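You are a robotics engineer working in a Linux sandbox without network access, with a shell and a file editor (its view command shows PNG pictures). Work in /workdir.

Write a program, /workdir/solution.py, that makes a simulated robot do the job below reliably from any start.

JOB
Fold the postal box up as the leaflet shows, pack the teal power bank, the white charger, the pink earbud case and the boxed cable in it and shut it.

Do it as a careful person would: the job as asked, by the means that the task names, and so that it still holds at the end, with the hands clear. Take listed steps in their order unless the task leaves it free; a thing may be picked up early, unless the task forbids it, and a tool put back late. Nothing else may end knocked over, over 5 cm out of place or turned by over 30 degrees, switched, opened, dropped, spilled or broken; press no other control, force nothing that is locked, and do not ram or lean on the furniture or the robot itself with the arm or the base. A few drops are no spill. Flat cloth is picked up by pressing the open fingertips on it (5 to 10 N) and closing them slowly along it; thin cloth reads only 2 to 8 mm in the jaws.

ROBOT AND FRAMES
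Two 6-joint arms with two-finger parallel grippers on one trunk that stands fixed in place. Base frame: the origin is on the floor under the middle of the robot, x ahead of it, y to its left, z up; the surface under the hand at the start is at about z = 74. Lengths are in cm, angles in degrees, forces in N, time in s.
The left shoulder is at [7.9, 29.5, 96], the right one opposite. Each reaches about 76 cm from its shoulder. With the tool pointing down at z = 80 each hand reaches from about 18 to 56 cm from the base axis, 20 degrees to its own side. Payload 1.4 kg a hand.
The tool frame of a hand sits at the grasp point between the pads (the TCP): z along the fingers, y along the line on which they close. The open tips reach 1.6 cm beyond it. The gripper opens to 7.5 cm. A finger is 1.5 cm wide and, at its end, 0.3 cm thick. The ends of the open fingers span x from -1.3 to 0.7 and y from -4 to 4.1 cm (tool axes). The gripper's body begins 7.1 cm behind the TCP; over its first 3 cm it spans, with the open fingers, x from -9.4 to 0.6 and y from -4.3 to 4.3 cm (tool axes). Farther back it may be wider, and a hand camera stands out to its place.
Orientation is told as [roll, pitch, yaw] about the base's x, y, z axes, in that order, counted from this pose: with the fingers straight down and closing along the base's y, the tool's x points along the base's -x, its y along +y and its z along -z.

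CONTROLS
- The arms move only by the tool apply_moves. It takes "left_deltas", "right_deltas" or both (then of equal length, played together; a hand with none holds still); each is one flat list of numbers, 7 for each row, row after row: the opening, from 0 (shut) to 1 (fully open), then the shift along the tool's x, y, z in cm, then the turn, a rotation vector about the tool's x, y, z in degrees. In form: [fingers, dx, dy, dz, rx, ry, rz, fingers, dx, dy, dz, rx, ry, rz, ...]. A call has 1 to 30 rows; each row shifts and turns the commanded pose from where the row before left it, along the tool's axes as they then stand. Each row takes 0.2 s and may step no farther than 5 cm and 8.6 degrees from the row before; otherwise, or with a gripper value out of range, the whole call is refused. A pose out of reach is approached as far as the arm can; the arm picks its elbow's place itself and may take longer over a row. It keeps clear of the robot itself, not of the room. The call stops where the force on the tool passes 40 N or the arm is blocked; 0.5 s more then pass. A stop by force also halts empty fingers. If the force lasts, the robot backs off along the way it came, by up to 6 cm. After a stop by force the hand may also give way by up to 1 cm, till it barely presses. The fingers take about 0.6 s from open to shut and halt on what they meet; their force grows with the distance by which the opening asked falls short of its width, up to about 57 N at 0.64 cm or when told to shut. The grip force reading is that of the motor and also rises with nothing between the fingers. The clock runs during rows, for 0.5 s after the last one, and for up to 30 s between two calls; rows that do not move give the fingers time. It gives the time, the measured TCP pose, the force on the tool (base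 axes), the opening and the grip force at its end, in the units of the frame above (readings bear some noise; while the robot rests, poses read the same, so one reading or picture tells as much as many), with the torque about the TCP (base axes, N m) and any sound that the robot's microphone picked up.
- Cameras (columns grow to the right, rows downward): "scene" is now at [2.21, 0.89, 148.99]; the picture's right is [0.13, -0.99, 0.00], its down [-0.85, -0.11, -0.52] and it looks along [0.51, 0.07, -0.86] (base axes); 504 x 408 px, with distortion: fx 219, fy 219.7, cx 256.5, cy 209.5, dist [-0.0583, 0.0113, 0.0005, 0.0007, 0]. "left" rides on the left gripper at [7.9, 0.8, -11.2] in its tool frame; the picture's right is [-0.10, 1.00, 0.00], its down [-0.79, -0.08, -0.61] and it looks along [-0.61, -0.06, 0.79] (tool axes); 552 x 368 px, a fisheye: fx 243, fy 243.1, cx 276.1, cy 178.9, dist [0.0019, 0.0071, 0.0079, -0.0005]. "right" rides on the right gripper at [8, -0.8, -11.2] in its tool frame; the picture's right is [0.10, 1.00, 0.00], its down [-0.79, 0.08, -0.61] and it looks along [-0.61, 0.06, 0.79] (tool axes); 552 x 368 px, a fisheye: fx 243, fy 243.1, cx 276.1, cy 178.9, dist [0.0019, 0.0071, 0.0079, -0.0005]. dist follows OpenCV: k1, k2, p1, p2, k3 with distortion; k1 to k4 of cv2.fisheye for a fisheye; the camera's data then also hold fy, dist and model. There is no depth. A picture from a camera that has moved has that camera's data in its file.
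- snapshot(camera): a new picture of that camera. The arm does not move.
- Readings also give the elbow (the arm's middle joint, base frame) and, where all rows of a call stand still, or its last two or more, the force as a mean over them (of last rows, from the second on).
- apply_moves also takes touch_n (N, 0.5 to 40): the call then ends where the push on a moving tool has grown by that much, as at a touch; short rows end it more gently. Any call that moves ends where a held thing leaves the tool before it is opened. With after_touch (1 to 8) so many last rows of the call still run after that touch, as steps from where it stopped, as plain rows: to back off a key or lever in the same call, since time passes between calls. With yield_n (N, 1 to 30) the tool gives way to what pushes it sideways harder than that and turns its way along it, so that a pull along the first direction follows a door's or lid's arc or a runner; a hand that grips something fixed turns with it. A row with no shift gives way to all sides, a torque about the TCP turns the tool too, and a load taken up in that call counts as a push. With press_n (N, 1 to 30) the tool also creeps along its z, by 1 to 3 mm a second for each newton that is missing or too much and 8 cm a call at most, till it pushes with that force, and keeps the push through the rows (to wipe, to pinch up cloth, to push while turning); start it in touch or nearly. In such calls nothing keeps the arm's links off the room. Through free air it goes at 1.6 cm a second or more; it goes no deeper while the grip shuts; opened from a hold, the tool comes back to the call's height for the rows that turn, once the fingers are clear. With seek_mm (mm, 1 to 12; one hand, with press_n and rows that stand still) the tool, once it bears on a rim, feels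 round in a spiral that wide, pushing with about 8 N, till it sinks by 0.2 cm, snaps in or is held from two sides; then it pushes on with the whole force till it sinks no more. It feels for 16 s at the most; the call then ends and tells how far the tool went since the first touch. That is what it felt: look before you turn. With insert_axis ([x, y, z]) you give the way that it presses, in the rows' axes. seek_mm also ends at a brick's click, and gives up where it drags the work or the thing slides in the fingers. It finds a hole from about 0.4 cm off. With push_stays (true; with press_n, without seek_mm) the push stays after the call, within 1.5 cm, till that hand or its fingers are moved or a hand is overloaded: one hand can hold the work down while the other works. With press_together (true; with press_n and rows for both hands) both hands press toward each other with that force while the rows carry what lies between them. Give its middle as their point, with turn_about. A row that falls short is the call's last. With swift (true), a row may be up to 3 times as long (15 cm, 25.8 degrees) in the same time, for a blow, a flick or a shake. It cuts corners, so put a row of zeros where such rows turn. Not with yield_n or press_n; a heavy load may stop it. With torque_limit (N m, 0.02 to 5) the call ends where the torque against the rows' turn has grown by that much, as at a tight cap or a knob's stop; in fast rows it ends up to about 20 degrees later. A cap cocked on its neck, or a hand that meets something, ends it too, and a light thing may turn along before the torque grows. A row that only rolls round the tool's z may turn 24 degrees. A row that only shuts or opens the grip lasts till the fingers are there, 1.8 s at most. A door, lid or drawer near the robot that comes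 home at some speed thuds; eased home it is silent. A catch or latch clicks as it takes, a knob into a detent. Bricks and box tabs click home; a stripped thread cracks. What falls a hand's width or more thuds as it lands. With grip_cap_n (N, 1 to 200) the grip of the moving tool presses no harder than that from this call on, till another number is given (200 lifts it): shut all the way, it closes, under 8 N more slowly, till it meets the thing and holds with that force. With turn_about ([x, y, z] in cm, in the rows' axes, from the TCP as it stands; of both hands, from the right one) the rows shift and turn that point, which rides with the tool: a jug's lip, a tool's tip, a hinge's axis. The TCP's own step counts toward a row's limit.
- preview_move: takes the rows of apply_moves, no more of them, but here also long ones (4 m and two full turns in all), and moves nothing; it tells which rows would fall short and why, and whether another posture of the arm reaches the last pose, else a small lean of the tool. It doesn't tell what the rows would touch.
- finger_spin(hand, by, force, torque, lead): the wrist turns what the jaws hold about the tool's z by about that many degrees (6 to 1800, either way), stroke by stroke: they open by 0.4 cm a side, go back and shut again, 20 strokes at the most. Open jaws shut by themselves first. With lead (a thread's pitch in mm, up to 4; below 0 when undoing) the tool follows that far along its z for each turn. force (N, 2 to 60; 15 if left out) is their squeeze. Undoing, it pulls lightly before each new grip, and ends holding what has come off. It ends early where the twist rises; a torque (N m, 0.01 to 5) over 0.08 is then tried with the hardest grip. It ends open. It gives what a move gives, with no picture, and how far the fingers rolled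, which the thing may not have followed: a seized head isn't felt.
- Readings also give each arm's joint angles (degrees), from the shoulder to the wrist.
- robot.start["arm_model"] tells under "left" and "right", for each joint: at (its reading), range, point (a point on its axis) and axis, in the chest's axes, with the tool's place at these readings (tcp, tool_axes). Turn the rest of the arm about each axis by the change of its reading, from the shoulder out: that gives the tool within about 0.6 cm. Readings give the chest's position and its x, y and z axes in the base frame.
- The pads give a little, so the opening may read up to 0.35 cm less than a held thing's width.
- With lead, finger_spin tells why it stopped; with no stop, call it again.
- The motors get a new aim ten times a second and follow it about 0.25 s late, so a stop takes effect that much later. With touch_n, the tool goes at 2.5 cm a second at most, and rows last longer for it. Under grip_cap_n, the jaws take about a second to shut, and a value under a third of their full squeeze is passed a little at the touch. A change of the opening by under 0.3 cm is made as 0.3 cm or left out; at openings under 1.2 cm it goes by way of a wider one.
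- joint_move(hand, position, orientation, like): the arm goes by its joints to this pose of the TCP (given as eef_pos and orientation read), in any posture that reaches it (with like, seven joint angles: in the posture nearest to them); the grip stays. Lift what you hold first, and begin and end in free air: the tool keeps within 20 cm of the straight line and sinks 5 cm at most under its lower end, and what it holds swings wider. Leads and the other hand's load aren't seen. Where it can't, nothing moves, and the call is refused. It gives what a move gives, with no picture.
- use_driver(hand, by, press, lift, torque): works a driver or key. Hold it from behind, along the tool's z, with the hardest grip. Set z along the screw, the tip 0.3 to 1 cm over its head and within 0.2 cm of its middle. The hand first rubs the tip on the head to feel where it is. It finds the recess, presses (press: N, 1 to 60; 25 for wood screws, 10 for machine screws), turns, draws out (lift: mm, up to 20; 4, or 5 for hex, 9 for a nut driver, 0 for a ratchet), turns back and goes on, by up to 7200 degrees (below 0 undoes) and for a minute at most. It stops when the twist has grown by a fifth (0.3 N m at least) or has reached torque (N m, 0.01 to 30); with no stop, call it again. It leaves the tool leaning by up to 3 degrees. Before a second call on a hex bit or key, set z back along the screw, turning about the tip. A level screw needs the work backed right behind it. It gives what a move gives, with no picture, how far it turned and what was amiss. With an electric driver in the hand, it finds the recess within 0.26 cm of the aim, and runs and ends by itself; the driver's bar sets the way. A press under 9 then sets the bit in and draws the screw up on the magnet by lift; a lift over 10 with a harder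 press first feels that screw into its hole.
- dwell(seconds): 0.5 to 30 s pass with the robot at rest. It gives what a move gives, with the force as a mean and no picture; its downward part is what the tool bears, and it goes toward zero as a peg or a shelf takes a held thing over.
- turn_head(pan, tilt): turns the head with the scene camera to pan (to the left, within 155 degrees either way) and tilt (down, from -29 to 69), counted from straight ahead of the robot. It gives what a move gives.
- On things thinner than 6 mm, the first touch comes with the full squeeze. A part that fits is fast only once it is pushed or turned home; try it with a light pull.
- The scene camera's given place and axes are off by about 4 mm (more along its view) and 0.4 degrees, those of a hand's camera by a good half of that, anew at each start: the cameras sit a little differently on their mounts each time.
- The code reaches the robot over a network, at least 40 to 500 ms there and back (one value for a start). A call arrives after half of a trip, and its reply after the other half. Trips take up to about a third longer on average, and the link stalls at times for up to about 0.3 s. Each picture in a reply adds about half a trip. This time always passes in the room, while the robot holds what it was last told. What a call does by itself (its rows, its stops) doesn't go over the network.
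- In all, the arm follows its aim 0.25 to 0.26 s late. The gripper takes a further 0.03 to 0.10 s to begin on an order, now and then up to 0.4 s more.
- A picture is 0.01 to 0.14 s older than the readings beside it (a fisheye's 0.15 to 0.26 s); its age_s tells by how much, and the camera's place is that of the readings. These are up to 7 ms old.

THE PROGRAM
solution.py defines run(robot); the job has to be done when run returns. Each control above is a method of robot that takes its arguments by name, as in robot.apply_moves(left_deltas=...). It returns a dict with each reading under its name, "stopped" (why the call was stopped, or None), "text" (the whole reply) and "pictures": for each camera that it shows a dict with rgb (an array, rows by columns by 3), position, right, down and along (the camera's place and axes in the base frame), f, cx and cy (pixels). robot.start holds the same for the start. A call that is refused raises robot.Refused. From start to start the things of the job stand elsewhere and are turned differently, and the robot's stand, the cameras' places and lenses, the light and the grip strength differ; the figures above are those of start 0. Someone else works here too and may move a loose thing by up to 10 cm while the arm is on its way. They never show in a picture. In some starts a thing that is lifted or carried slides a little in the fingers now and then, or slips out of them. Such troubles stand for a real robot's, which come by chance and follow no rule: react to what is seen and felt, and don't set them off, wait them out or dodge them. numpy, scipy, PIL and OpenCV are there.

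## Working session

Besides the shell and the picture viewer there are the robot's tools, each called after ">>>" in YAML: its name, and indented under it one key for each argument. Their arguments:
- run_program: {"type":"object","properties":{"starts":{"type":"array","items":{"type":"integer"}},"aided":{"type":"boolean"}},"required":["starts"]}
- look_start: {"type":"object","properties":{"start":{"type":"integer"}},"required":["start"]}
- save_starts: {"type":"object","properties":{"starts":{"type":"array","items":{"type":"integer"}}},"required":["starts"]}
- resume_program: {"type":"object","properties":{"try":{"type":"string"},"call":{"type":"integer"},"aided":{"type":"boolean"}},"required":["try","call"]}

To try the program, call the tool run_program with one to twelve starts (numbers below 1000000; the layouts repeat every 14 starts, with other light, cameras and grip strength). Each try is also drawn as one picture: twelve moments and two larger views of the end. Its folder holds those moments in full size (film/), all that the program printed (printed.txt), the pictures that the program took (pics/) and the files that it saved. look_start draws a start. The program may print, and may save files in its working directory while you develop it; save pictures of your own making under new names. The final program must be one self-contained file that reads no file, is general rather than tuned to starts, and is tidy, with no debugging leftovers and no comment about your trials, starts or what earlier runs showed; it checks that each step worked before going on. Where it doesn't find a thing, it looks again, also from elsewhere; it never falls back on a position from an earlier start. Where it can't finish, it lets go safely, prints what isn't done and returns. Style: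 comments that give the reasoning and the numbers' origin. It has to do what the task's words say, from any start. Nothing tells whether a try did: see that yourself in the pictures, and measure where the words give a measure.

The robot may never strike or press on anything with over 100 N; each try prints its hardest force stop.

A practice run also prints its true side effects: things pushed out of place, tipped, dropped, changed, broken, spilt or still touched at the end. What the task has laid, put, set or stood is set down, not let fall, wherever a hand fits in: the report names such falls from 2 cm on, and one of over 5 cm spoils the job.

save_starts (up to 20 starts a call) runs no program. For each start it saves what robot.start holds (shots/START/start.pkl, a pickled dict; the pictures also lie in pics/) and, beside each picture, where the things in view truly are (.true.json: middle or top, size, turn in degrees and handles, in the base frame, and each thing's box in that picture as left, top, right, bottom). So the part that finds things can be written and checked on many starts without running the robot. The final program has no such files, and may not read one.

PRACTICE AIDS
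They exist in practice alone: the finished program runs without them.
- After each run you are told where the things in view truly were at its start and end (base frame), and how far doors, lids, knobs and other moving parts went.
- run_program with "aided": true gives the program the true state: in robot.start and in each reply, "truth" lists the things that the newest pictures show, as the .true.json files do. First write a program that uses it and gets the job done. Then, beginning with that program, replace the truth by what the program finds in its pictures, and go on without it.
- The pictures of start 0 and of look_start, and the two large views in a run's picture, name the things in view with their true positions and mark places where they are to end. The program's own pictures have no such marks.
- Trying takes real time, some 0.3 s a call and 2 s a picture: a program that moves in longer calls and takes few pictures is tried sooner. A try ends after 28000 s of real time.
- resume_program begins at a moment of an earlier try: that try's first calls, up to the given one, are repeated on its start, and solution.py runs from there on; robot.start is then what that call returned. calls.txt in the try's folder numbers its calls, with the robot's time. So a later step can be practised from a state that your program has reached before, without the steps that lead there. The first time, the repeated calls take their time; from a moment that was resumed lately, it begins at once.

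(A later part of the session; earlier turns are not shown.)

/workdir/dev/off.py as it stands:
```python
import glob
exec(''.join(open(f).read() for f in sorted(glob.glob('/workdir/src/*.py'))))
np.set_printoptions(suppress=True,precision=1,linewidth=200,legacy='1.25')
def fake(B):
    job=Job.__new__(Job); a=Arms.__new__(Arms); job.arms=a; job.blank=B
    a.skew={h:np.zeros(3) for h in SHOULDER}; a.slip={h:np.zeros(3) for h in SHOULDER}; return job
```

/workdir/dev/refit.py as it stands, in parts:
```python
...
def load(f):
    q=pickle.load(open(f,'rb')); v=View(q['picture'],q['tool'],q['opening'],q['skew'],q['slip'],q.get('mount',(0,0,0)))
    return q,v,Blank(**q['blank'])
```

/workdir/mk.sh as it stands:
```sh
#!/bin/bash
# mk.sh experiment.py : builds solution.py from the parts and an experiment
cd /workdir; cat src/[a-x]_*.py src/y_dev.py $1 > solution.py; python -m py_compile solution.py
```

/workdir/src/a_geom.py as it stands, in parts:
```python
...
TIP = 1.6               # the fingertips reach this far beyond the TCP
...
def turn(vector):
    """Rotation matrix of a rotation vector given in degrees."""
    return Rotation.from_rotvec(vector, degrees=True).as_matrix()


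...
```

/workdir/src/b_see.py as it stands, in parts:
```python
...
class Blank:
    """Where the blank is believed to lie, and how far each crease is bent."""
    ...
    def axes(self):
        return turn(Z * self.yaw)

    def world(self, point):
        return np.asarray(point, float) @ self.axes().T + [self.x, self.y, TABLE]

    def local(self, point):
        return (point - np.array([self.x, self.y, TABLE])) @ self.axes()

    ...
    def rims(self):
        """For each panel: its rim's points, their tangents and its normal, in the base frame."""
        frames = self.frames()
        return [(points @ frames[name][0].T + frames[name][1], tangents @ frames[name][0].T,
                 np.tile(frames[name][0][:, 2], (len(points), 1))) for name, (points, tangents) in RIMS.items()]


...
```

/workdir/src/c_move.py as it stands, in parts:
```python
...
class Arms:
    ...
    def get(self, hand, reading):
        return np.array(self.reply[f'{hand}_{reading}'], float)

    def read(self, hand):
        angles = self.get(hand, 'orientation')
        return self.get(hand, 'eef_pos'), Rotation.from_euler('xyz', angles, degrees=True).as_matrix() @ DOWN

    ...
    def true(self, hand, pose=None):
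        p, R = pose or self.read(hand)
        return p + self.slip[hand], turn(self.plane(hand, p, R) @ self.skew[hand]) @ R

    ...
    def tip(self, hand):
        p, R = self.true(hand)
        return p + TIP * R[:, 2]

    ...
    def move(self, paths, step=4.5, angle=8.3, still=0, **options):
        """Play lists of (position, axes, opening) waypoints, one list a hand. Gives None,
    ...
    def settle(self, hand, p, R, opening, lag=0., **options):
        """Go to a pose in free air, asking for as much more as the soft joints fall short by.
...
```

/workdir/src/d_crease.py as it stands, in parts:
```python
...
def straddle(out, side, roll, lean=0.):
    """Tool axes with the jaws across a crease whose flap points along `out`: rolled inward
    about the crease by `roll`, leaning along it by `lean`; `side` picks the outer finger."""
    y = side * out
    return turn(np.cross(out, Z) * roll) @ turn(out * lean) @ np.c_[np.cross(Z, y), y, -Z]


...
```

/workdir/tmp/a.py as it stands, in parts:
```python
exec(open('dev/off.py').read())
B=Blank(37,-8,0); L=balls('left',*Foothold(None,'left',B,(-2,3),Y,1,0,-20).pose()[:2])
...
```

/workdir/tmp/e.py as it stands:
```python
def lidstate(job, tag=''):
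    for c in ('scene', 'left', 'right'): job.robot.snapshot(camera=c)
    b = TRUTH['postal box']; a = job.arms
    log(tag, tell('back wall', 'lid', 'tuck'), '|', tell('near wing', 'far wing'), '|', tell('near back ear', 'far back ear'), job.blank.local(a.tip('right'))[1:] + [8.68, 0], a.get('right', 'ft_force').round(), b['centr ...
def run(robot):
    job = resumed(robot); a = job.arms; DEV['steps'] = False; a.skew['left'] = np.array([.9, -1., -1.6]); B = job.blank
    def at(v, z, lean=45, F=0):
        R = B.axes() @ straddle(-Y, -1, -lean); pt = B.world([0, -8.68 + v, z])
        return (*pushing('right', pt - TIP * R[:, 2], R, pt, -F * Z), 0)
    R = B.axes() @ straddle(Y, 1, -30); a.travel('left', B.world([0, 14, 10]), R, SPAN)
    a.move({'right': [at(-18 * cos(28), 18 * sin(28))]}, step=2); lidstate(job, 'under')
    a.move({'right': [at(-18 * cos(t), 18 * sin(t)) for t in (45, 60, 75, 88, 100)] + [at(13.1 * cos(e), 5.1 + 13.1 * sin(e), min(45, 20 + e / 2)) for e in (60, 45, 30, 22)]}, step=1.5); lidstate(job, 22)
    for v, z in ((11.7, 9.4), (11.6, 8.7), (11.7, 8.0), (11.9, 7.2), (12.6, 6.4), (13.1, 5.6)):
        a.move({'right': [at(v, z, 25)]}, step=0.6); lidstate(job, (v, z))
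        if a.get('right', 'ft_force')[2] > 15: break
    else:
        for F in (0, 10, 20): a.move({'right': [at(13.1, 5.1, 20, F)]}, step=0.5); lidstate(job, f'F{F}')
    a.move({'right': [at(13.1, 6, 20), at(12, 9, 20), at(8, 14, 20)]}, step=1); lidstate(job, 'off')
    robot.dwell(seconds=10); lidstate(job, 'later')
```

>>> resume_program:
  try: "runs/067_start0"
  call: 2090
  aided: true

```text
start 0: the program ran to its end; ended at 1849 s after 40 calls; force stops 0; side effects: return box lid is still touched; picture: runs/069_start0/film.png
truly, at the start (base frame, cm): postal box middle [42.1, -12.9, 74.1], turned 176.0 degrees; teal power bank middle [62.7, 11.8, 75.7], turned 148.0 degrees; postal box inside top [42.0, -13.1, 74.3], turned 176.0 degrees; white charger middle [55.9, 16.0, 75.7], turned 148.0 degrees; pink earbud case middle [49.6, 20.0, 75.7], turned 148.0 degrees; boxed cable middle [42.8, 24.2, 75.6], turned 148.0 degrees; postal box right side middle [30.5, -12.1, 74.1], turned to 0.0 degrees (shut 90.0, open 0.0); postal box right front ear middle [31.3, -0.9, 74.1], turned to -0.0 degrees (shut 90.0, open 0.0); postal box front wall middle [42.8, -1.8, 74.1], turned to -0.0 degrees (shut 90.0, open 0.0); postal box wall top middle [43.0, 0.9, 74.1], turned to -0.0 degrees (shut 90.0, open 0.0); postal box inner wall middle [43.2, 3.6, 74.1], turned to 0.0 degrees (shut 90.0, open 0.0); postal box right back ear middle [29.8, -23.1, 74.1], turned to 0.0 degrees (shut 90.0, open 0.0); postal box back wall middle [41.3, -23.9, 74.1], turned to -0.0 degrees (shut 90.0, open 0.0); work tray middle [52.9, 18.4, 74.3], turned 148.0 degrees; postal box left side middle [53.6, -13.7, 74.1], turned to 0.0 degrees (shut 90.0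, open 0.0); postal box left front ear middle [54.4, -2.5, 74.1], turned to -0.0 degrees (shut 90.0, open 0.0)
truly, at the end (base frame, cm): postal box middle [36.0, -6.7, 74.1], turned -179.0 degrees; teal power bank middle [39.1, -9.9, 75.3], turned 90.0 degrees; postal box inside top [36.0, -6.9, 74.3], turned -179.0 degrees; white charger middle [31.7, -10.1, 75.3], turned -1.0 degrees; pink earbud case middle [32.2, -2.8, 75.3], turned 90.0 degrees; boxed cable middle [39.9, -3.2, 75.2], turned 91.0 degrees; postal box lid flap middle [36.0, -3.6, 89.0], turned to 90.9 degrees (shut 90.0, open 0.0); postal box lid middle [36.1, -10.7, 84.6], turned to 58.2 degrees (shut 90.0, open 0.0); postal box wall top middle [35.9, 1.6, 79.0], turned to 88.8 degrees (shut 90.0, open 0.0); postal box front wall middle [35.9, 1.9, 76.6], turned to 89.4 degrees (shut 90.0, open 0.0); postal box right lid wing middle [27.7, -9.3, 83.5], turned to 100.2 degrees (shut 90.0, open 0.0); postal box left lid wing middle [44.4, -9.1, 83.5], turned to 102.4 degrees (shut 90.0, open 0.0); postal box back wall middle [36.2, -16.0, 76.5], turned to 76.7 degrees (shut 90.0, open 0.0); postal box right side middle [26.8, -6.9, 76.6], turned to 89.1 degrees (shut 90.0, open 0.0); postal box right back ear middle [29.7, -15.2, 76.6], turned to 88.8 degrees (shut 90.0, open 0.0); postal box left side middle [45.2, -6.6, 76.6], turned to 89.1 degrees (shut 90.0, open 0.0)
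truly, parts that move: postal box right side turns from 90 (shut) to 0 (open) degrees: 0 at the start, 0 to 89.1 on the way, 89.1 at the end; postal box right front ear turns from 90 (shut) to 0 (open) degrees: -0 at the start, -0 to 89.6 on the way, 89.6 at the end; postal box front wall turns from 90 (shut) to 0 (open) degrees: -0 at the start, -0 to 89.4 on the way, 89.4 at the end; postal box wall top turns from 90 (shut) to 0 (open) degrees: -0 at the start, -0 to 88.8 on the way, 88.8 at the end; postal box inner wall turns from 90 (shut) to 0 (open) degrees: 0 at the start, 0 to 96 on the way, 96 at the end; postal box right back ear turns from 90 (shut) to 0 (open) degrees: 0 at the start, 0 to 93.5 on the way, 88.8 at the end; postal box back wall turns from 90 (shut) to 0 (open) degrees: -0 at the start, -0 to 90.7 on the way, 76.7 at the end; postal box left side turns from 90 (shut) to 0 (open) degrees: 0 at the start, 0 to 89.1 on the way, 89.1 at the end
under 29,12,90 | 100,102 | 94,89 [-16.    8.5] [ 0. -0.  0.] [36.2, -7.5] 1 0
22 90,66,90 | 100,102 | 94,89 [12.  10.3] [ 0. -0.  1.] [36.2, -7.5] 1 0
(11.7, 9.4) 90,68,90 | 100,102 | 94,89 [12.   9.8] [0. 1. 1.] [36.2, -7.5] 1 0
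(11.6, 8.7) 90,71,90 | 100,102 | 94,89 [11.9  9.1] [1. 1. 2.] [36.2, -7.5] 1 0
(11.7, 8.0) 90,74,90 | 100,102 | 94,89 [12.   8.5] [0. 1. 1.] [36.2, -7.5] 1 0
(11.9, 7.2) 91,75,91 | 100,102 | 94,89 [12.1  8.1] [ 2. -5. 14.] [36.2, -7.5] 1 0
(12.6, 6.4) 91,75,91 | 100,102 | 94,89 [12.9  7.9] [  2. -10.  24.] [36.0, -6.7] 1 0
off 77,58,91 | 100,102 | 89,89 [ 8.  13.9] [ 1.  0. -2.] [36.0, -6.7] 1 0
later 77,58,91 | 100,102 | 89,89 [ 8.  13.9] [ 1.  0. -2.] [36.0, -6.7] 1 0
```

```bash
cd /workdir; python - <<'E'
s=open('/workdir/tmp/e.py').read()
a=s.index("    for v, z in ((11.7")
s=s[:a]+'''    def lf(v, z, lean=40):
        R = B.axes() @ straddle(Y, 1, -lean)
        return B.world([0, v, z]) - TIP * R[:, 2], R, 0
    a.move({'right': [at(12.2, 9.0, 35)]}, step=0.6); lidstate(job, 'low')
    a.move({'left': [lf(11, 8), lf(10, 7.3)]}); lag = a.settle('left', *lf(9, 7.3))
    for v in (7.5, 6.5):
        a.settle('left', *lf(v, 7.3), lag); lidstate(job, ('left', job.blank.local(a.tip('left')).round(1).tolist()))
    for v, z in ((12.3, 8.2), (12.4, 7.4)):
        a.move({'right': [at(v, z, 35)]}, step=0.6); lidstate(job, (v, z))
    a.move({'left': [lf(9, 7.3), lf(13, 10)]}, step=1.5); lidstate(job, 'left off')
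    for v, z in ((12.7, 6.6), (13.1, 5.8)):
        a.move({'right': [at(v, z, 25)]}, step=0.6); lidstate(job, (v, z))
        if a.get('right', 'ft_force')[2] > 15: break
    else:
        for F in (0, 10, 20): a.move({'right': [at(13.1, 5.1, 20, F)]}, step=0.5); lidstate(job, f'F{F}')
    a.move({'right': [at(13.1, 6, 20), at(12, 9, 20), at(8, 14, 20)]}, step=1); lidstate(job, 'off')
    robot.dwell(seconds=10); lidstate(job, 'later')
'''
open('/workdir/tmp/e.py','w').write(s)
E
./mk.sh tmp/e.py
```

```text
(no output)
```

>>> resume_program:
  try: "runs/067_start0"
  call: 2090
  aided: true

```text
start 0: the program ran to its end; ended at 1863 s after 68 calls; force stops 0; side effects: return box lid is still touched; picture: runs/070_start0/film.png
truly, at the start (base frame, cm): postal box middle [42.1, -12.9, 74.1], turned 176.0 degrees; teal power bank middle [62.7, 11.8, 75.7], turned 148.0 degrees; postal box inside top [42.0, -13.1, 74.3], turned 176.0 degrees; white charger middle [55.9, 16.0, 75.7], turned 148.0 degrees; pink earbud case middle [49.6, 20.0, 75.7], turned 148.0 degrees; boxed cable middle [42.8, 24.2, 75.6], turned 148.0 degrees; postal box right side middle [30.5, -12.1, 74.1], turned to 0.0 degrees (shut 90.0, open 0.0); postal box right front ear middle [31.3, -0.9, 74.1], turned to -0.0 degrees (shut 90.0, open 0.0); postal box front wall middle [42.8, -1.8, 74.1], turned to -0.0 degrees (shut 90.0, open 0.0); postal box wall top middle [43.0, 0.9, 74.1], turned to -0.0 degrees (shut 90.0, open 0.0); postal box inner wall middle [43.2, 3.6, 74.1], turned to 0.0 degrees (shut 90.0, open 0.0); postal box right back ear middle [29.8, -23.1, 74.1], turned to 0.0 degrees (shut 90.0, open 0.0); postal box back wall middle [41.3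, -23.9, 74.1], turned to -0.0 degrees (shut 90.0, open 0.0); work tray middle [52.9, 18.4, 74.3], turned 148.0 degrees; postal box left side middle [53.6, -13.7, 74.1], turned to 0.0 degrees (shut 90.0, open 0.0); postal box left front ear middle [54.4, -2.5, 74.1], turned to -0.0 degrees (shut 90.0, open 0.0)
truly, at the end (base frame, cm): postal box middle [36.2, -7.5, 74.1], turned -179.0 degrees; teal power bank middle [39.3, -10.6, 75.3], turned 91.0 degrees; postal box inside top [36.2, -7.7, 74.3], turned -179.0 degrees; white charger middle [31.9, -10.8, 75.3], turned 0.0 degrees; pink earbud case middle [32.4, -3.6, 75.3], turned 91.0 degrees; boxed cable middle [40.1, -3.9, 75.2], turned 91.0 degrees; postal box lid flap middle [36.1, -3.9, 88.4], turned to 92.4 degrees (shut 90.0, open 0.0); postal box lid middle [36.3, -11.2, 84.4], turned to 59.1 degrees (shut 90.0, open 0.0); postal box wall top middle [36.0, 0.9, 79.0], turned to 83.1 degrees (shut 90.0, open 0.0); postal box front wall middle [36.0, 1.2, 76.6], turned to 89.4 degrees (shut 90.0, open 0.0); postal box right lid wing middle [27.9, -9.9, 83.3], turned to 100.1 degrees (shut 90.0, open 0.0); postal box left lid wing middle [44.6, -9.5, 83.3], turned to 102.4 degrees (shut 90.0, open 0.0); postal box back wall middle [36.4, -16.7, 76.5], turned to 78.0 degrees (shut 90.0, open 0.0); postal box right side middle [27.1, -7.7, 76.6], turned to 89.5 degrees (shut 90.0, open 0.0); postal box left side middle [45.4, -7.3, 76.6], turned to 89.4 degrees (shut 90.0, open 0.0); postal box right back ear middle [29.9, -16.0, 76.6], turned to 88.7 degrees (shut 90.0, open 0.0)
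truly, parts that move: postal box right side turns from 90 (shut) to 0 (open) degrees: 0 at the start, 0 to 89.5 on the way, 89.5 at the end; postal box right front ear turns from 90 (shut) to 0 (open) degrees: -0 at the start, -0 to 89.6 on the way, 89.6 at the end; postal box front wall turns from 90 (shut) to 0 (open) degrees: -0 at the start, -0 to 89.4 on the way, 89.4 at the end; postal box wall top turns from 90 (shut) to 0 (open) degrees: -0 at the start, -0 to 83.1 on the way, 83.1 at the end; postal box inner wall turns from 90 (shut) to 0 (open) degrees: 0 at the start, 0 to 96 on the way, 96 at the end; postal box right back ear turns from 90 (shut) to 0 (open) degrees: 0 at the start, 0 to 93.5 on the way, 88.7 at the end; postal box back wall turns from 90 (shut) to 0 (open) degrees: -0 at the start, -0 to 90.5 on the way, 78 at the end; postal box left side turns from 90 (shut) to 0 (open) degrees: 0 at the start, 0 to 89.4 on the way, 89.4 at the end
under 29,12,90 | 100,102 | 94,89 [-16.    8.5] [-0. -0.  0.] [36.2, -7.5] 1 0
22 90,66,90 | 100,102 | 94,89 [12.  10.3] [-3. -1.  0.] [36.2, -7.5] 1 0
low 90,70,90 | 100,102 | 94,89 [12.2  9.4] [0. 1. 1.] [36.2, -7.5] 1 0
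('left', [-0.0, 7.5, 7.4]) 90,71,93 | 100,102 | 94,89 [12.3  9.3] [-1.  0.  1.] [36.2, -7.5] 1 0
('left', [-0.1, 6.5, 7.4]) 90,71,110 | 100,102 | 94,89 [12.3  9.3] [ 0. -1.  1.] [36.2, -7.5] 1 0
(12.3, 8.2) 89,75,110 | 100,102 | 94,89 [12.4  8.6] [-0. -1.  1.] [36.2, -7.5] 1 0
(12.4, 7.4) 88,80,110 | 100,102 | 94,89 [12.5  7.8] [-0. -1.  2.] [36.2, -7.5] 1 0
left off 88,80,93 | 100,102 | 94,89 [12.5  7.8] [1. 0. 2.] [36.2, -7.5] 1 0
(12.7, 6.6) 90,82,96 | 100,102 | 94,89 [12.7  6.8] [-2. -0.  0.] [36.2, -7.5] 1 0
(13.1, 5.8) 90,85,94 | 100,102 | 94,89 [13.   6.1] [-0. -1.  2.] [36.2, -7.5] 1 0
F0 90,89,92 | 100,102 | 93,89 [13.   5.3] [-2. -1.  2.] [36.2, -7.5] 1 0
F10 90,91,92 | 100,102 | 93,89 [12.9  4.8] [1. 0. 1.] [36.2, -7.5] 1 0
F20 90,92,92 | 100,102 | 93,89 [12.8  4.5] [ 0. -0.  8.] [36.2, -7.5] 1 0
off 78,59,92 | 100,102 | 89,89 [ 7.9 13.8] [-1.  1. -0.] [36.2, -7.5] 1 0
later 78,59,92 | 100,102 | 89,89 [ 7.9 13.8] [-1.  1. -0.] [36.2, -7.5] 1 0
```

```bash
cd /workdir; ls tmp/*.png | head -30; ls runs/06[67]_start0/*.pkl | head -30; grep -l leaflet -r runs/*/pics/*.json 2>/dev/null | head -3
```

```text
tmp/all0.png
tmp/all1.png
tmp/l1.png
tmp/l2.png
tmp/m.png
tmp/o.png
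tmp/s0_left.png
tmp/s0_right.png
tmp/s0_scene.png
runs/066_start0/i001.pkl
runs/066_start0/i002.pkl
runs/066_start0/i003.pkl
runs/066_start0/i004.pkl
runs/066_start0/i005.pkl
runs/066_start0/i006.pkl
runs/066_start0/i007.pkl
runs/066_start0/i008.pkl
runs/066_start0/i009.pkl
runs/066_start0/i010.pkl
runs/066_start0/i011.pkl
runs/066_start0/i012.pkl
runs/066_start0/i013.pkl
runs/066_start0/i014.pkl
runs/066_start0/i015.pkl
runs/066_start0/i016.pkl
runs/066_start0/i017.pkl
runs/066_start0/i018.pkl
runs/067_start0/i001.pkl
runs/067_start0/i002.pkl
runs/067_start0/i003.pkl
runs/067_start0/i004.pkl
runs/067_start0/i005.pkl
runs/067_start0/i006.pkl
```

View /workdir/tmp/l2.png

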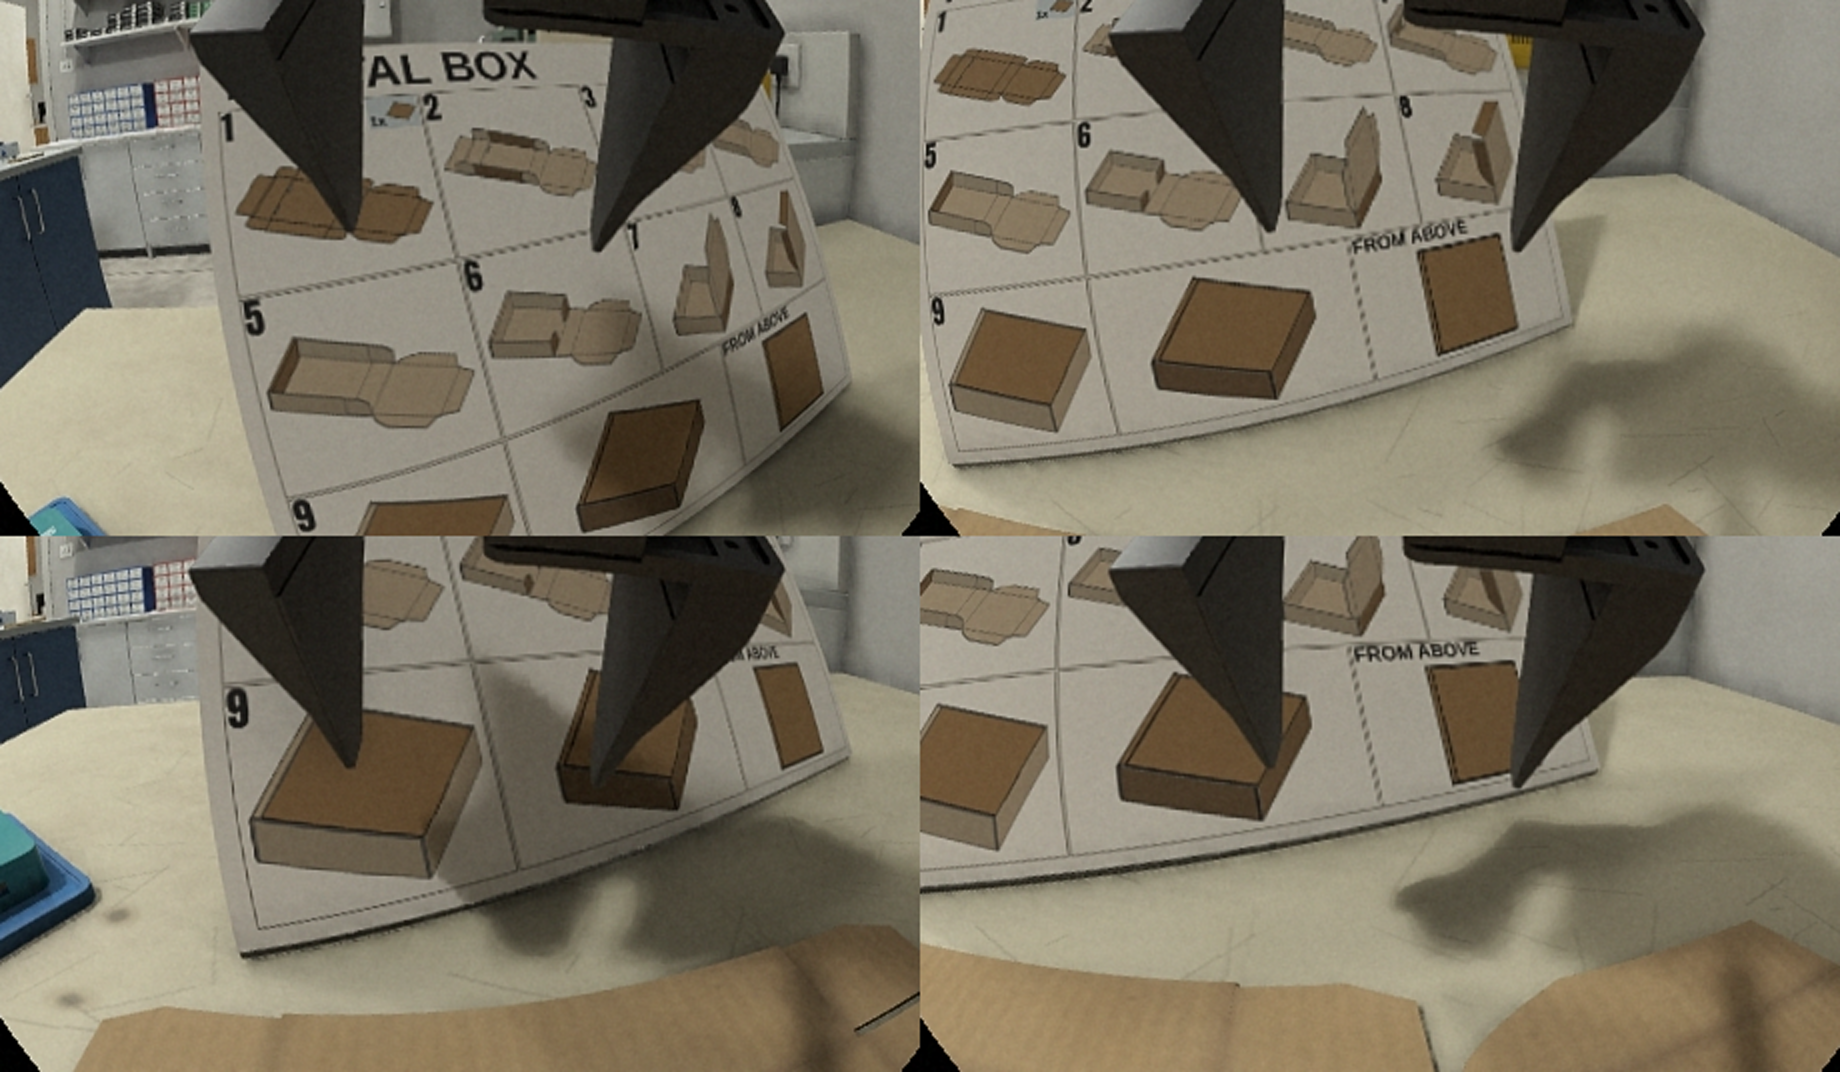

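```bash
cd /workdir; cat > tmp/r.py <<'E'
exec(open('dev/off.py').read())
import json,glob
XE=[21.3,19,19,26.5,27,22.5,32,21.5,22.5,27,31.5,27,22.5,20]
ims=[]
for s in range(14):
    T={}
    for f in glob.glob(f'shots/{s}/pics/*.true.json'):
        d=json.load(open(f)); d=d['things'] if isinstance(d,dict) else d
        for t in d: T[t['name']]=t
    c=np.mean([T[n]['centre'] for n in ('teal power bank','white charger','pink earbud case','boxed cable')],axis=0); yaw=T['boxed cable']['yaw']
    b=T['postal box']; B=Blank(*b['centre'][:2],b['yaw']%360-180)
    im=np.full((330,300,3),255,np.uint8); px=lambda p: np.round(np.c_[(45-p[:,1])*3,(95-p[:,0])*3.0+30]).astype(np.int32)
    for p,_,_ in B.rims(): cv2.fillPoly(im,[px(p)],(80,130,180))
    cv2.fillPoly(im,[px(c+np.array([[16,7,0],[16,-7,0],[-16,-7,0],[-16,7,0]])@turn(Z*yaw).T)],(200,100,0))
    L=T.get('box leaflet')
    if L: cv2.fillPoly(im,[px(L['centre']+np.array([[1,1,0],[1,-1,0],[-1,-1,0],[-1,1,0]])*np.array(L['size'])/2@turn(Z*L['yaw']).T)],(120,120,120)); print(s,L['centre'],L['size'],L['yaw'])
    cv2.line(im,*map(tuple,px(np.array([[XE[s],45],[XE[s],-55]])).tolist()),(0,0,0))
    for p,_,_ in Blank(max(39,XE[s]+11),-15,-5).rims(): cv2.polylines(im,[px(p)],True,(0,0,255))
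    cv2.putText(im,str(s),(5,25),0,.8,(0,0,0),2); ims.append(im[:280])
ims.append(ims[0]*0+255)
cv2.imwrite('tmp/m.png',np.vstack([np.hstack(ims[i:i+5]) for i in (0,5,10)]))
E
python tmp/r.py
```

```text
(no output)
```

View /workdir/tmp/m.png

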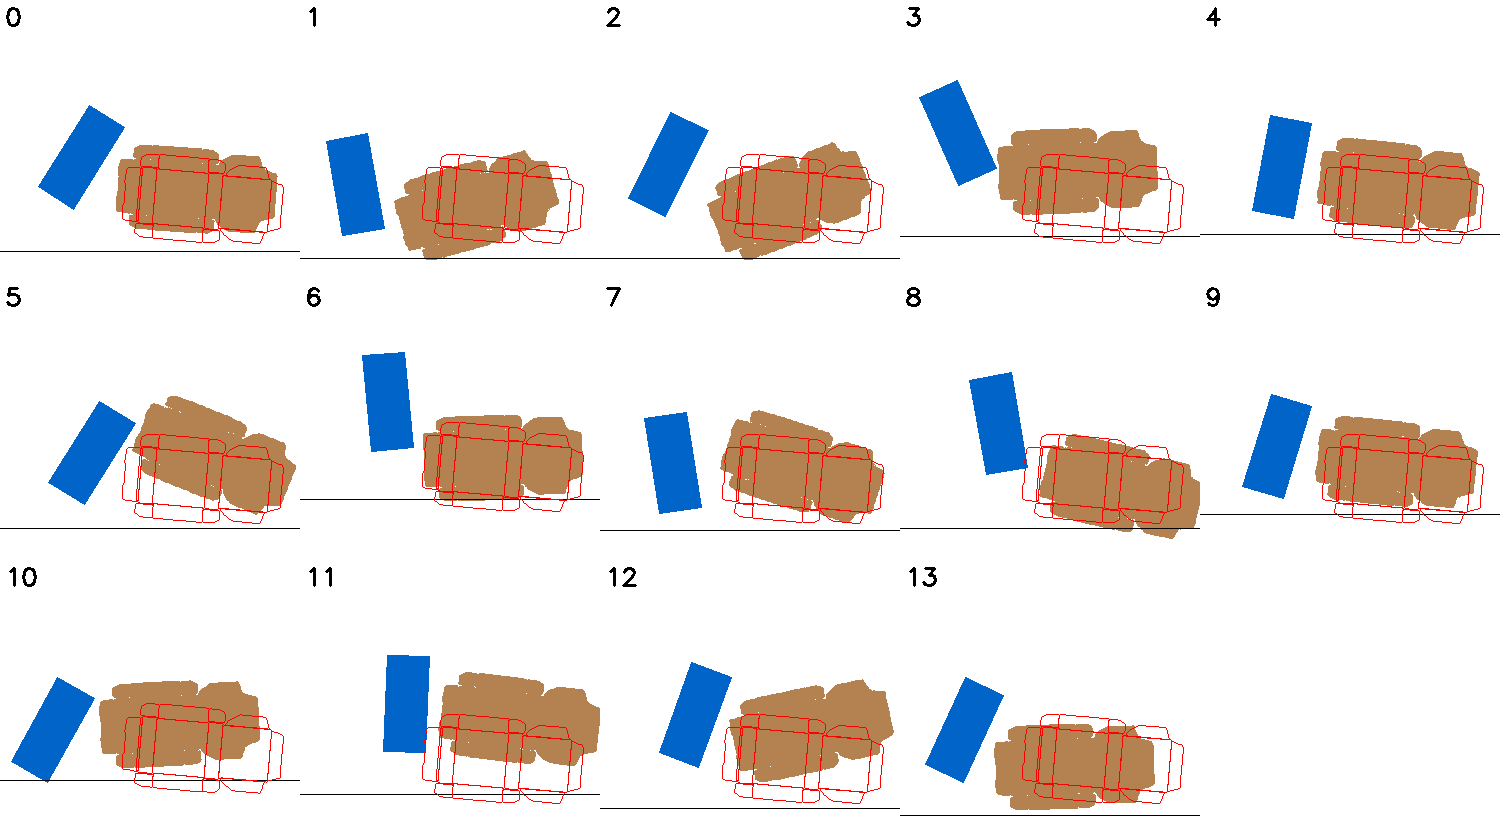

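```bash
cd /workdir; for r in 059 060 061; do echo "== $r"; sed -n '/^def run(robot)/,$p' runs/${r}_start0/solution.py | tail -14; cat runs/${r}_start0/printed.txt | tail -24 | cut -c1-150; done
```

```text
== 059
    a.move({'left': [at(4 * cos(ph), 4 * sin(ph), 60, SPAN, finger=1) for ph in (70, 50, 35)] + [at(9, 5, 60, SPAN, finger=1)]}, step=1); state(job, 'back')
    if TRUTH['front wall']['now'] < 30: return
    a.move({'left': [at(7, 7, 45, 4)]})
    a.move({'right': [foot.pose(0.3), foot.pose(7)]}, step=2.5)
    foot = stand(job, BR, 'far')
    for s in [(3, 6.5, 45, 4), (0.5, 7.2, 45, 4), (-1.7, 7.2, 45, 4), (-2.6, 6.5, 45, 4), (-3.0, 5.9, 40, 4)]:
        a.move({'left': [at(*s)]}, step=1); state(job, s[:2])
    off(foot); state(job, 'off far')
    foot = stand(job, BR, 'near'); state(job, 'near')
    foot.opening += 1.5; foot.bear(20); state(job, 'eased')
    for s in [(-3.2, 5.2, 27, 3.8), (-3.2, 4.2, 18, 3.5), (-3, 3.3, 10, 3.15), (-2.4, 2.0, 5, 2.5), (-1.4, 1.6, 5, 1.5), (-.9, 1.5, 5, 1.0), (-.6, 1.5, 5, .65)]:
        a.move({'left': [at(*s)]}, step=1); state(job, s[:2])
        if a.get('left', 'ft_force')[2] > 22: return
    a.move({'left': [at(-2, 1.5, 5, 3), at(-2, 8, 5, 3)]}, step=1); state(job, 'off')
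under 6,22,2 | 71,70 | 75,75 [0.8 7.1] [0. 6. 5.] w7.5 g0 [37.8, -17.4] 0
20 12,21,1 | 71,70 | 75,75 [0.1 7.7] [ 0.  6. -3.] w7.5 g0
45 31,20,1 | 71,70 | 75,75 [-0.8  8.9] [ 0.  5. -2.] w7.5 g0
70 52,20,1 | 71,70 | 75,75 [-2.2  9.4] [ 1.  7. -1.] w7.5 g0
90 83,20,1 | 71,70 | 87,87 [-3.5 10.1] [-0.  5. -0.] w7.5 g0
back 40,20,1 | 71,70 | 76,75 [ 5.2 11.3] [ 0.  0. -0.] w7.5 g0
stand z0.4 r3:86 S1 w5.4 r3:89 S1 w5.1 r3:92 S8 w4.9
(3, 6.5) 59,22,2 | 71,92 | 77,89 [3.1 6.5] [-0.  2.  2.] w4.0 g0
(0.5, 7.2) 79,23,2 | 71,92 | 85,89 [0.8 7.1] [-1.  4.  1.] w4.0 g0
(-1.7, 7.2) 91,35,5 | 72,92 | 100,90 [-1.2  7. ] [-2.  6.  2.] w4.0 g0
(-2.6, 6.5) 91,56,8 | 76,92 | 108,90 [-1.9  6.3] [-0.  8.  6.] w4.0 g0 [37.8, -17.5] 0
(-3.0, 5.9) 91,65,11 | 81,92 | 108,90 [-2.6  6.1] [-0.  8.  6.] w4.0 g0 [37.8, -17.6] 0
off far 90,61,8 | 82,92 | 102,90 [-3.2  6.4] [-0.  2.  4.] w4.0 g1 [37.7, -18.3] 0
stand z0.2 r3:82 S-3 w5.3 r3:82 S-4 w5.0 r3:86 S-5 w4.7 r3:89 S-4 w4.4 r3:92 S9 w4.2
near 90,60,7 | 92,90 | 90,90 [-3.3  6.5] [-0.  2.  4.] w4.0 g1 [37.7, -18.4] 0
eased 90,60,7 | 92,90 | 90,90 [-3.3  6.5] [-0.  2.  4.] w4.0 g0
(-3.2, 5.2) 90,70,10 | 92,90 | 90,90 [-3.5  5.9] [-1.  3.  5.] w4.0 g0
(-3.2, 4.2) 90,91,10 | 89,89 | 90,90 [-3.6  5. ] [-2.  4.  8.] w3.5 g0
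(-3, 3.3) 91,98,15 | 90,90 | 90,90 [-3.5  4.4] [-2.  4. 11.] w3.2 g0
(-2.4, 2.0) 90,98,41 | 90,90 | 90,90 [-3.4  3.2] [ 0.  1. 10.] w2.5 g2
(-1.4, 1.6) 89,97,61 | 90,90 | 90,90 [-2.5  3. ] [ 1. -1. 15.] w1.7 g17
(-0.9, 1.5) 89,96,63 | 90,90 | 90,90 [-2.4  3. ] [ 2. -0. 15.] w1.6 g57
(-0.6, 1.5) 89,95,65 | 90,90 | 90,90 [-2.3  3. ] [ 1. -1. 16.] w1.6 g57
off 56,58,35 | 83,81 | 83,81 [-2.   7.7] [ 0. -0.  0.] w3.0 g0
== 060
def run(robot):
    job = resumed(robot); a = job.arms; a.skew['left'] = np.array([.9, -1., -1.6]); a.slip['left'] = np.array([-.1, 0, -.1]); job.blank = Blank(37.6, -18.7, -.7, job.blank.bent)
    def at(o, z, lean, w, u=-2.5, finger=-1, F=0 * Z):
        R = job.blank.axes() @ straddle(Y, 1, -lean); pt = job.blank.world([u, 8.64 + o, z])
        return (*pushing('left', pt - R @ [0, finger * w / 2, TIP], R, pt, job.blank.axes() @ F), w)
    state(job)
    for s in [(-3.0, 5.2, 27, 3.8), (-3.1, 4.2, 15, 3.5), (-3.1, 3.2, 5, 3.5), (-3.1, 2, 2, 3.5), (-3.1, 1, 2, 3.5), (-3.1, .5, 2, 3.5)]:
        a.move({'left': [at(*s, F=-8 * Z)]}, step=1); state(job, s[:2])
    for s in [(-2.2, .8, 2, 2.4), (-1.6, .8, 2, 1.8), (-1.2, .8, 2, 1.4), (-0.8, .8, 2, 1.0), (-0.8, .8, 2, 0.6)]:
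        a.move({'left': [at(*s)]}, step=1, still=2); state(job, s[:2])
    a.move({'left': [at(-2, .8, 2, 3)]}, still=3); a.move({'left': [at(-2, 8, 5, 3)]}, step=1); state(job, 'off')
 90,60,7 | 92,90 | 90,90 [-2.5  6.4] [-1.  2.  5.] w4.0 g1 [37.7, -18.4] 0
(-3.0, 5.2) 90,97,10 | 92,90 | 90,90 [-2.7  4.6] [-2.  3.  6.] w4.0 g1
(-3.1, 4.2) 91,99,20 | 92,90 | 90,90 [-3.   3.9] [-1.  3.  9.] w3.5 g1
(-3.1, 3.2) 90,98,40 | 92,90 | 90,90 [-3.4  2.7] [ 1. -1.  6.] w3.5 g0
(-3.1, 2) 90,98,50 | 92,90 | 90,90 [-3.3  1.3] [ 1. -3.  3.] w3.5 g1
(-3.1, 1) 90,98,48 | 91,90 | 90,90 [-3.4  0.4] [-1.  0.  6.] w3.5 g1
(-3.1, 0.5) 90,98,48 | 91,90 | 90,90 [-3.5  0.4] [ 1. -2. 14.] w3.5 g1
(-2.2, 0.8) 89,97,62 | 91,90 | 90,90 [-2.6  0.6] [ 2. -3.  4.] w2.5 g11 [37.8, -18.5] 0
   STOP run<<module><_run_code stopped in row 3 (left hand): the held thing left the tool; the commanded pose is now the measured one
(-1.6, 0.8) 90,70,108 | 88,88 | 90,90 [-1.7  0.7] [ 0. -0.  0.] w1.8 g0
(-1.2, 0.8) 90,70,108 | 88,88 | 90,90 [-1.5  0.7] [ 2. -2.  2.] w1.4 g0
   STOP run<<module><_run_code stopped in row 3 (left hand): the held thing left the tool; the commanded pose is now the measured one
(-0.8, 0.8) 90,77,102 | 89,89 | 90,90 [-1.2  0.6] [-2.  1. -1.] w0.9 g23
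(-0.8, 0.8) 90,78,102 | 89,89 | 90,90 [-1.1  0.7] [-3.  1. -2.] w0.9 g23
off 90,79,100 | 89,89 | 90,90 [-1.9  7.8] [-2.  1. -1.] w3.0 g0 [37.8, -18.6] 0
== 061
def run(robot):
    job = resumed(robot); a = job.arms; a.skew['left'] = np.array([.9, -1., -1.6]); a.slip['left'] = np.array([-.1, 0, -.1]); job.blank = Blank(37.7, -18.9, -.7, job.blank.bent)
    def at(o, z, lean, w, u=-2.5, finger=-1, F=0 * Z):
        R = job.blank.axes() @ straddle(Y, 1, -lean); pt = job.blank.world([u, 8.64 + o, z])
        return (*pushing('left', pt - R @ [0, finger * w / 2, TIP], R, pt, job.blank.axes() @ F), w)
    a.move({'left': [at(-.7, 6.5, 5, 0)]}, still=3)
    for z in (5.2, 4.6, 4.0, 3.5):
        a.move({'left': [at(-.7, z, 5, 0)]}, step=.5); state(job, z); print([l[:80] for l in a.reply['text'].split('\n') if ':' not in l or l.split(':')[0].split('_')[0] not in ('left', 'right', 'clock')][:6] if z == 4 else '')
    a.move({'left': [at(-.7, 7, 5, 0), at(-2, 11, 20, SPAN)]}); state(job, 'off')
    p, R = a.goal('right'); a.move({'right': [(p + 9 * Z, R, SPAN)]}); state(job, 'off')
   HEARD heard: click, click
5.2 90,81,98 | 89,89 | 90,90 [-0.5  5.5] [ 3. -1.  4.] w0.0 g44 [37.8, -18.6] 0

4.6 90,81,98 | 89,89 | 90,90 [-0.6  5.4] [ 3. -2. 10.] w0.0 g44

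4.0 90,82,97 | 89,89 | 91,90 [-0.7  5.3] [ 3.  1. 15.] w0.0 g44
["left joints allow a turn about the tool's z of: [30.0, -60.0]", 'chest position: [-0.01, -0.01, 96.0]', 'chest axes: [[1.0, 0.0, 0.0001], [0.0, 1.0,
3.5 90,83,96 | 89,89 | 91,90 [-0.7  5.1] [-1.  4. 16.] w0.0 g44

off 89,83,96 | 89,89 | 90,90 [-1.8 10.9] [ 1. -1. -1.] w7.5 g0
off 89,83,96 | 89,89 | 90,90 [-1.7 10.9] [ 2. -1. -0.] w7.5 g0 [38.0, -18.6] 0
```

```bash
cd /workdir; tail -12 runs/070_start0/calls.txt | tr '\n' ';'; python - <<'E'
s=open('/workdir/tmp/e.py').read()
a=s.index("    R = B.axes() @ straddle(Y, 1, -30)")
s=s[:a]+'''    for v, F in ((13.1, 20), (13.1, 30), (15, 10), (15, 30)): a.move({'right': [at(v, 4.4, 20, F)]}, step=0.5, still=4); lidstate(job, f'F{F}')
    a.move({'right': [at(15, 5.5, 20)]}, step=0.5); lidstate(job, 'up')
    a.move({'right': [at(15, 6.5, 20)]}, step=0.5); lidstate(job, 'up')
'''
open('/workdir/tmp/e.py','w').write(s)
E
./mk.sh tmp/e.py
```

```text
2147 1847.7 s apply_moves;2148 1847.8 s snapshot;2149 1847.9 s snapshot;2150 1848.1 s snapshot;2151 1851.5 s apply_moves;2152 1851.7 s snapshot;2153 1851.8 s snapshot;2154 1852.0 s snapshot;2155 1862.7 s dwell;2156 1862.8 s snapshot;2157 1863.0 s snapshot;2158 1863.1 s snapshot;
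```

>>> resume_program:
  try: "runs/070_start0"
  call: 2150
  aided: true

```text
start 0: the program ran to its end; ended at 1864 s after 27 calls; force stops 0; side effects: return box lid is still touched; picture: runs/071_start0/film.png
truly, at the start (base frame, cm): postal box middle [42.1, -12.9, 74.1], turned 176.0 degrees; teal power bank middle [62.7, 11.8, 75.7], turned 148.0 degrees; postal box inside top [42.0, -13.1, 74.3], turned 176.0 degrees; white charger middle [55.9, 16.0, 75.7], turned 148.0 degrees; pink earbud case middle [49.6, 20.0, 75.7], turned 148.0 degrees; boxed cable middle [42.8, 24.2, 75.6], turned 148.0 degrees; postal box right side middle [30.5, -12.1, 74.1], turned to 0.0 degrees (shut 90.0, open 0.0); postal box right front ear middle [31.3, -0.9, 74.1], turned to -0.0 degrees (shut 90.0, open 0.0); postal box front wall middle [42.8, -1.8, 74.1], turned to -0.0 degrees (shut 90.0, open 0.0); postal box wall top middle [43.0, 0.9, 74.1], turned to -0.0 degrees (shut 90.0, open 0.0); postal box inner wall middle [43.2, 3.6, 74.1], turned to 0.0 degrees (shut 90.0, open 0.0); postal box right back ear middle [29.8, -23.1, 74.1], turned to 0.0 degrees (shut 90.0, open 0.0); postal box back wall middle [41.3, -23.9, 74.1], turned to -0.0 degrees (shut 90.0, open 0.0); work tray middle [52.9, 18.4, 74.3], turned 148.0 degrees; postal box left side middle [53.6, -13.7, 74.1], turned to 0.0 degrees (shut 90.0, open 0.0); postal box left front ear middle [54.4, -2.5, 74.1], turned to -0.0 degrees (shut 90.0, open 0.0)
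truly, at the end (base frame, cm): postal box middle [36.2, -7.4, 74.1], turned -179.0 degrees; postal box wall top middle [36.0, 0.9, 79.0], turned to 83.1 degrees (shut 90.0, open 0.0); postal box lid flap middle [36.0, 0.2, 77.3], turned to 91.5 degrees (shut 90.0, open 0.0); postal box inner wall middle [36.0, 0.5, 76.7], turned to 96.0 degrees (shut 90.0, open 0.0); postal box front wall middle [36.0, 1.3, 76.6], turned to 89.4 degrees (shut 90.0, open 0.0); postal box lid middle [36.2, -7.9, 79.1], turned to 88.7 degrees (shut 90.0, open 0.0); postal box right front ear middle [29.8, 0.8, 76.6], turned to 89.6 degrees (shut 90.0, open 0.0); postal box right lid wing middle [27.8, -7.7, 77.3], turned to 100.1 degrees (shut 90.0, open 0.0); postal box right side middle [27.0, -7.6, 76.6], turned to 89.6 degrees (shut 90.0, open 0.0); postal box left side middle [45.4, -7.2, 76.6], turned to 89.4 degrees (shut 90.0, open 0.0); postal box back wall middle [36.4, -16.1, 76.6], turned to 90.3 degrees (shut 90.0, open 0.0); postal box right back ear middle [29.9, -15.7, 76.6], turned to 93.4 degrees (shut 90.0, open 0.0); work tray middle [52.9, 18.4, 74.3], turned 148.0 degrees; box leaflet middle [73.4, -21.8, 87.3], turned -76.0 degrees
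truly, parts that move: postal box right side turns from 90 (shut) to 0 (open) degrees: 0 at the start, 0 to 89.6 on the way, 89.6 at the end; postal box right front ear turns from 90 (shut) to 0 (open) degrees: -0 at the start, -0 to 89.6 on the way, 89.6 at the end; postal box front wall turns from 90 (shut) to 0 (open) degrees: -0 at the start, -0 to 89.4 on the way, 89.4 at the end; postal box wall top turns from 90 (shut) to 0 (open) degrees: -0 at the start, -0 to 83.1 on the way, 83.1 at the end; postal box inner wall turns from 90 (shut) to 0 (open) degrees: 0 at the start, 0 to 96 on the way, 96 at the end; postal box right back ear turns from 90 (shut) to 0 (open) degrees: 0 at the start, 0 to 93.5 on the way, 93.4 at the end; postal box back wall turns from 90 (shut) to 0 (open) degrees: -0 at the start, -0 to 90.7 on the way, 90.3 at the end; postal box left side turns from 90 (shut) to 0 (open) degrees: 0 at the start, 0 to 89.4 on the way, 89.4 at the end
F20 91,92,92 | 100,102 | 93,? [12.7  4.2] [ 0. -2. 26.] [36.2, -7.5] 1 0
F30 91,92,92 | 100,102 | 93,? [12.6  3.8] [ 1. -2. 29.] [36.2, -7.5] 1 0
F10 91,92,92 | 100,102 | 94,? [13.1  4.4] [ 3. -9. 27.] [36.2, -7.5] 1 0
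F30 91,92,92 | 100,102 | 94,? [12.7  3.8] [ 2. -8. 38.] [36.2, -7.5] 1 0
up 90,91,92 | 100,102 | 93,? [13.9  4.9] [-1. -1.  2.] [36.2, -7.4] 1 0
up 90,89,92 | 100,102 | 93,? [14.   5.5] [-1.  0. -0.] [36.2, -7.4] 1 0
```

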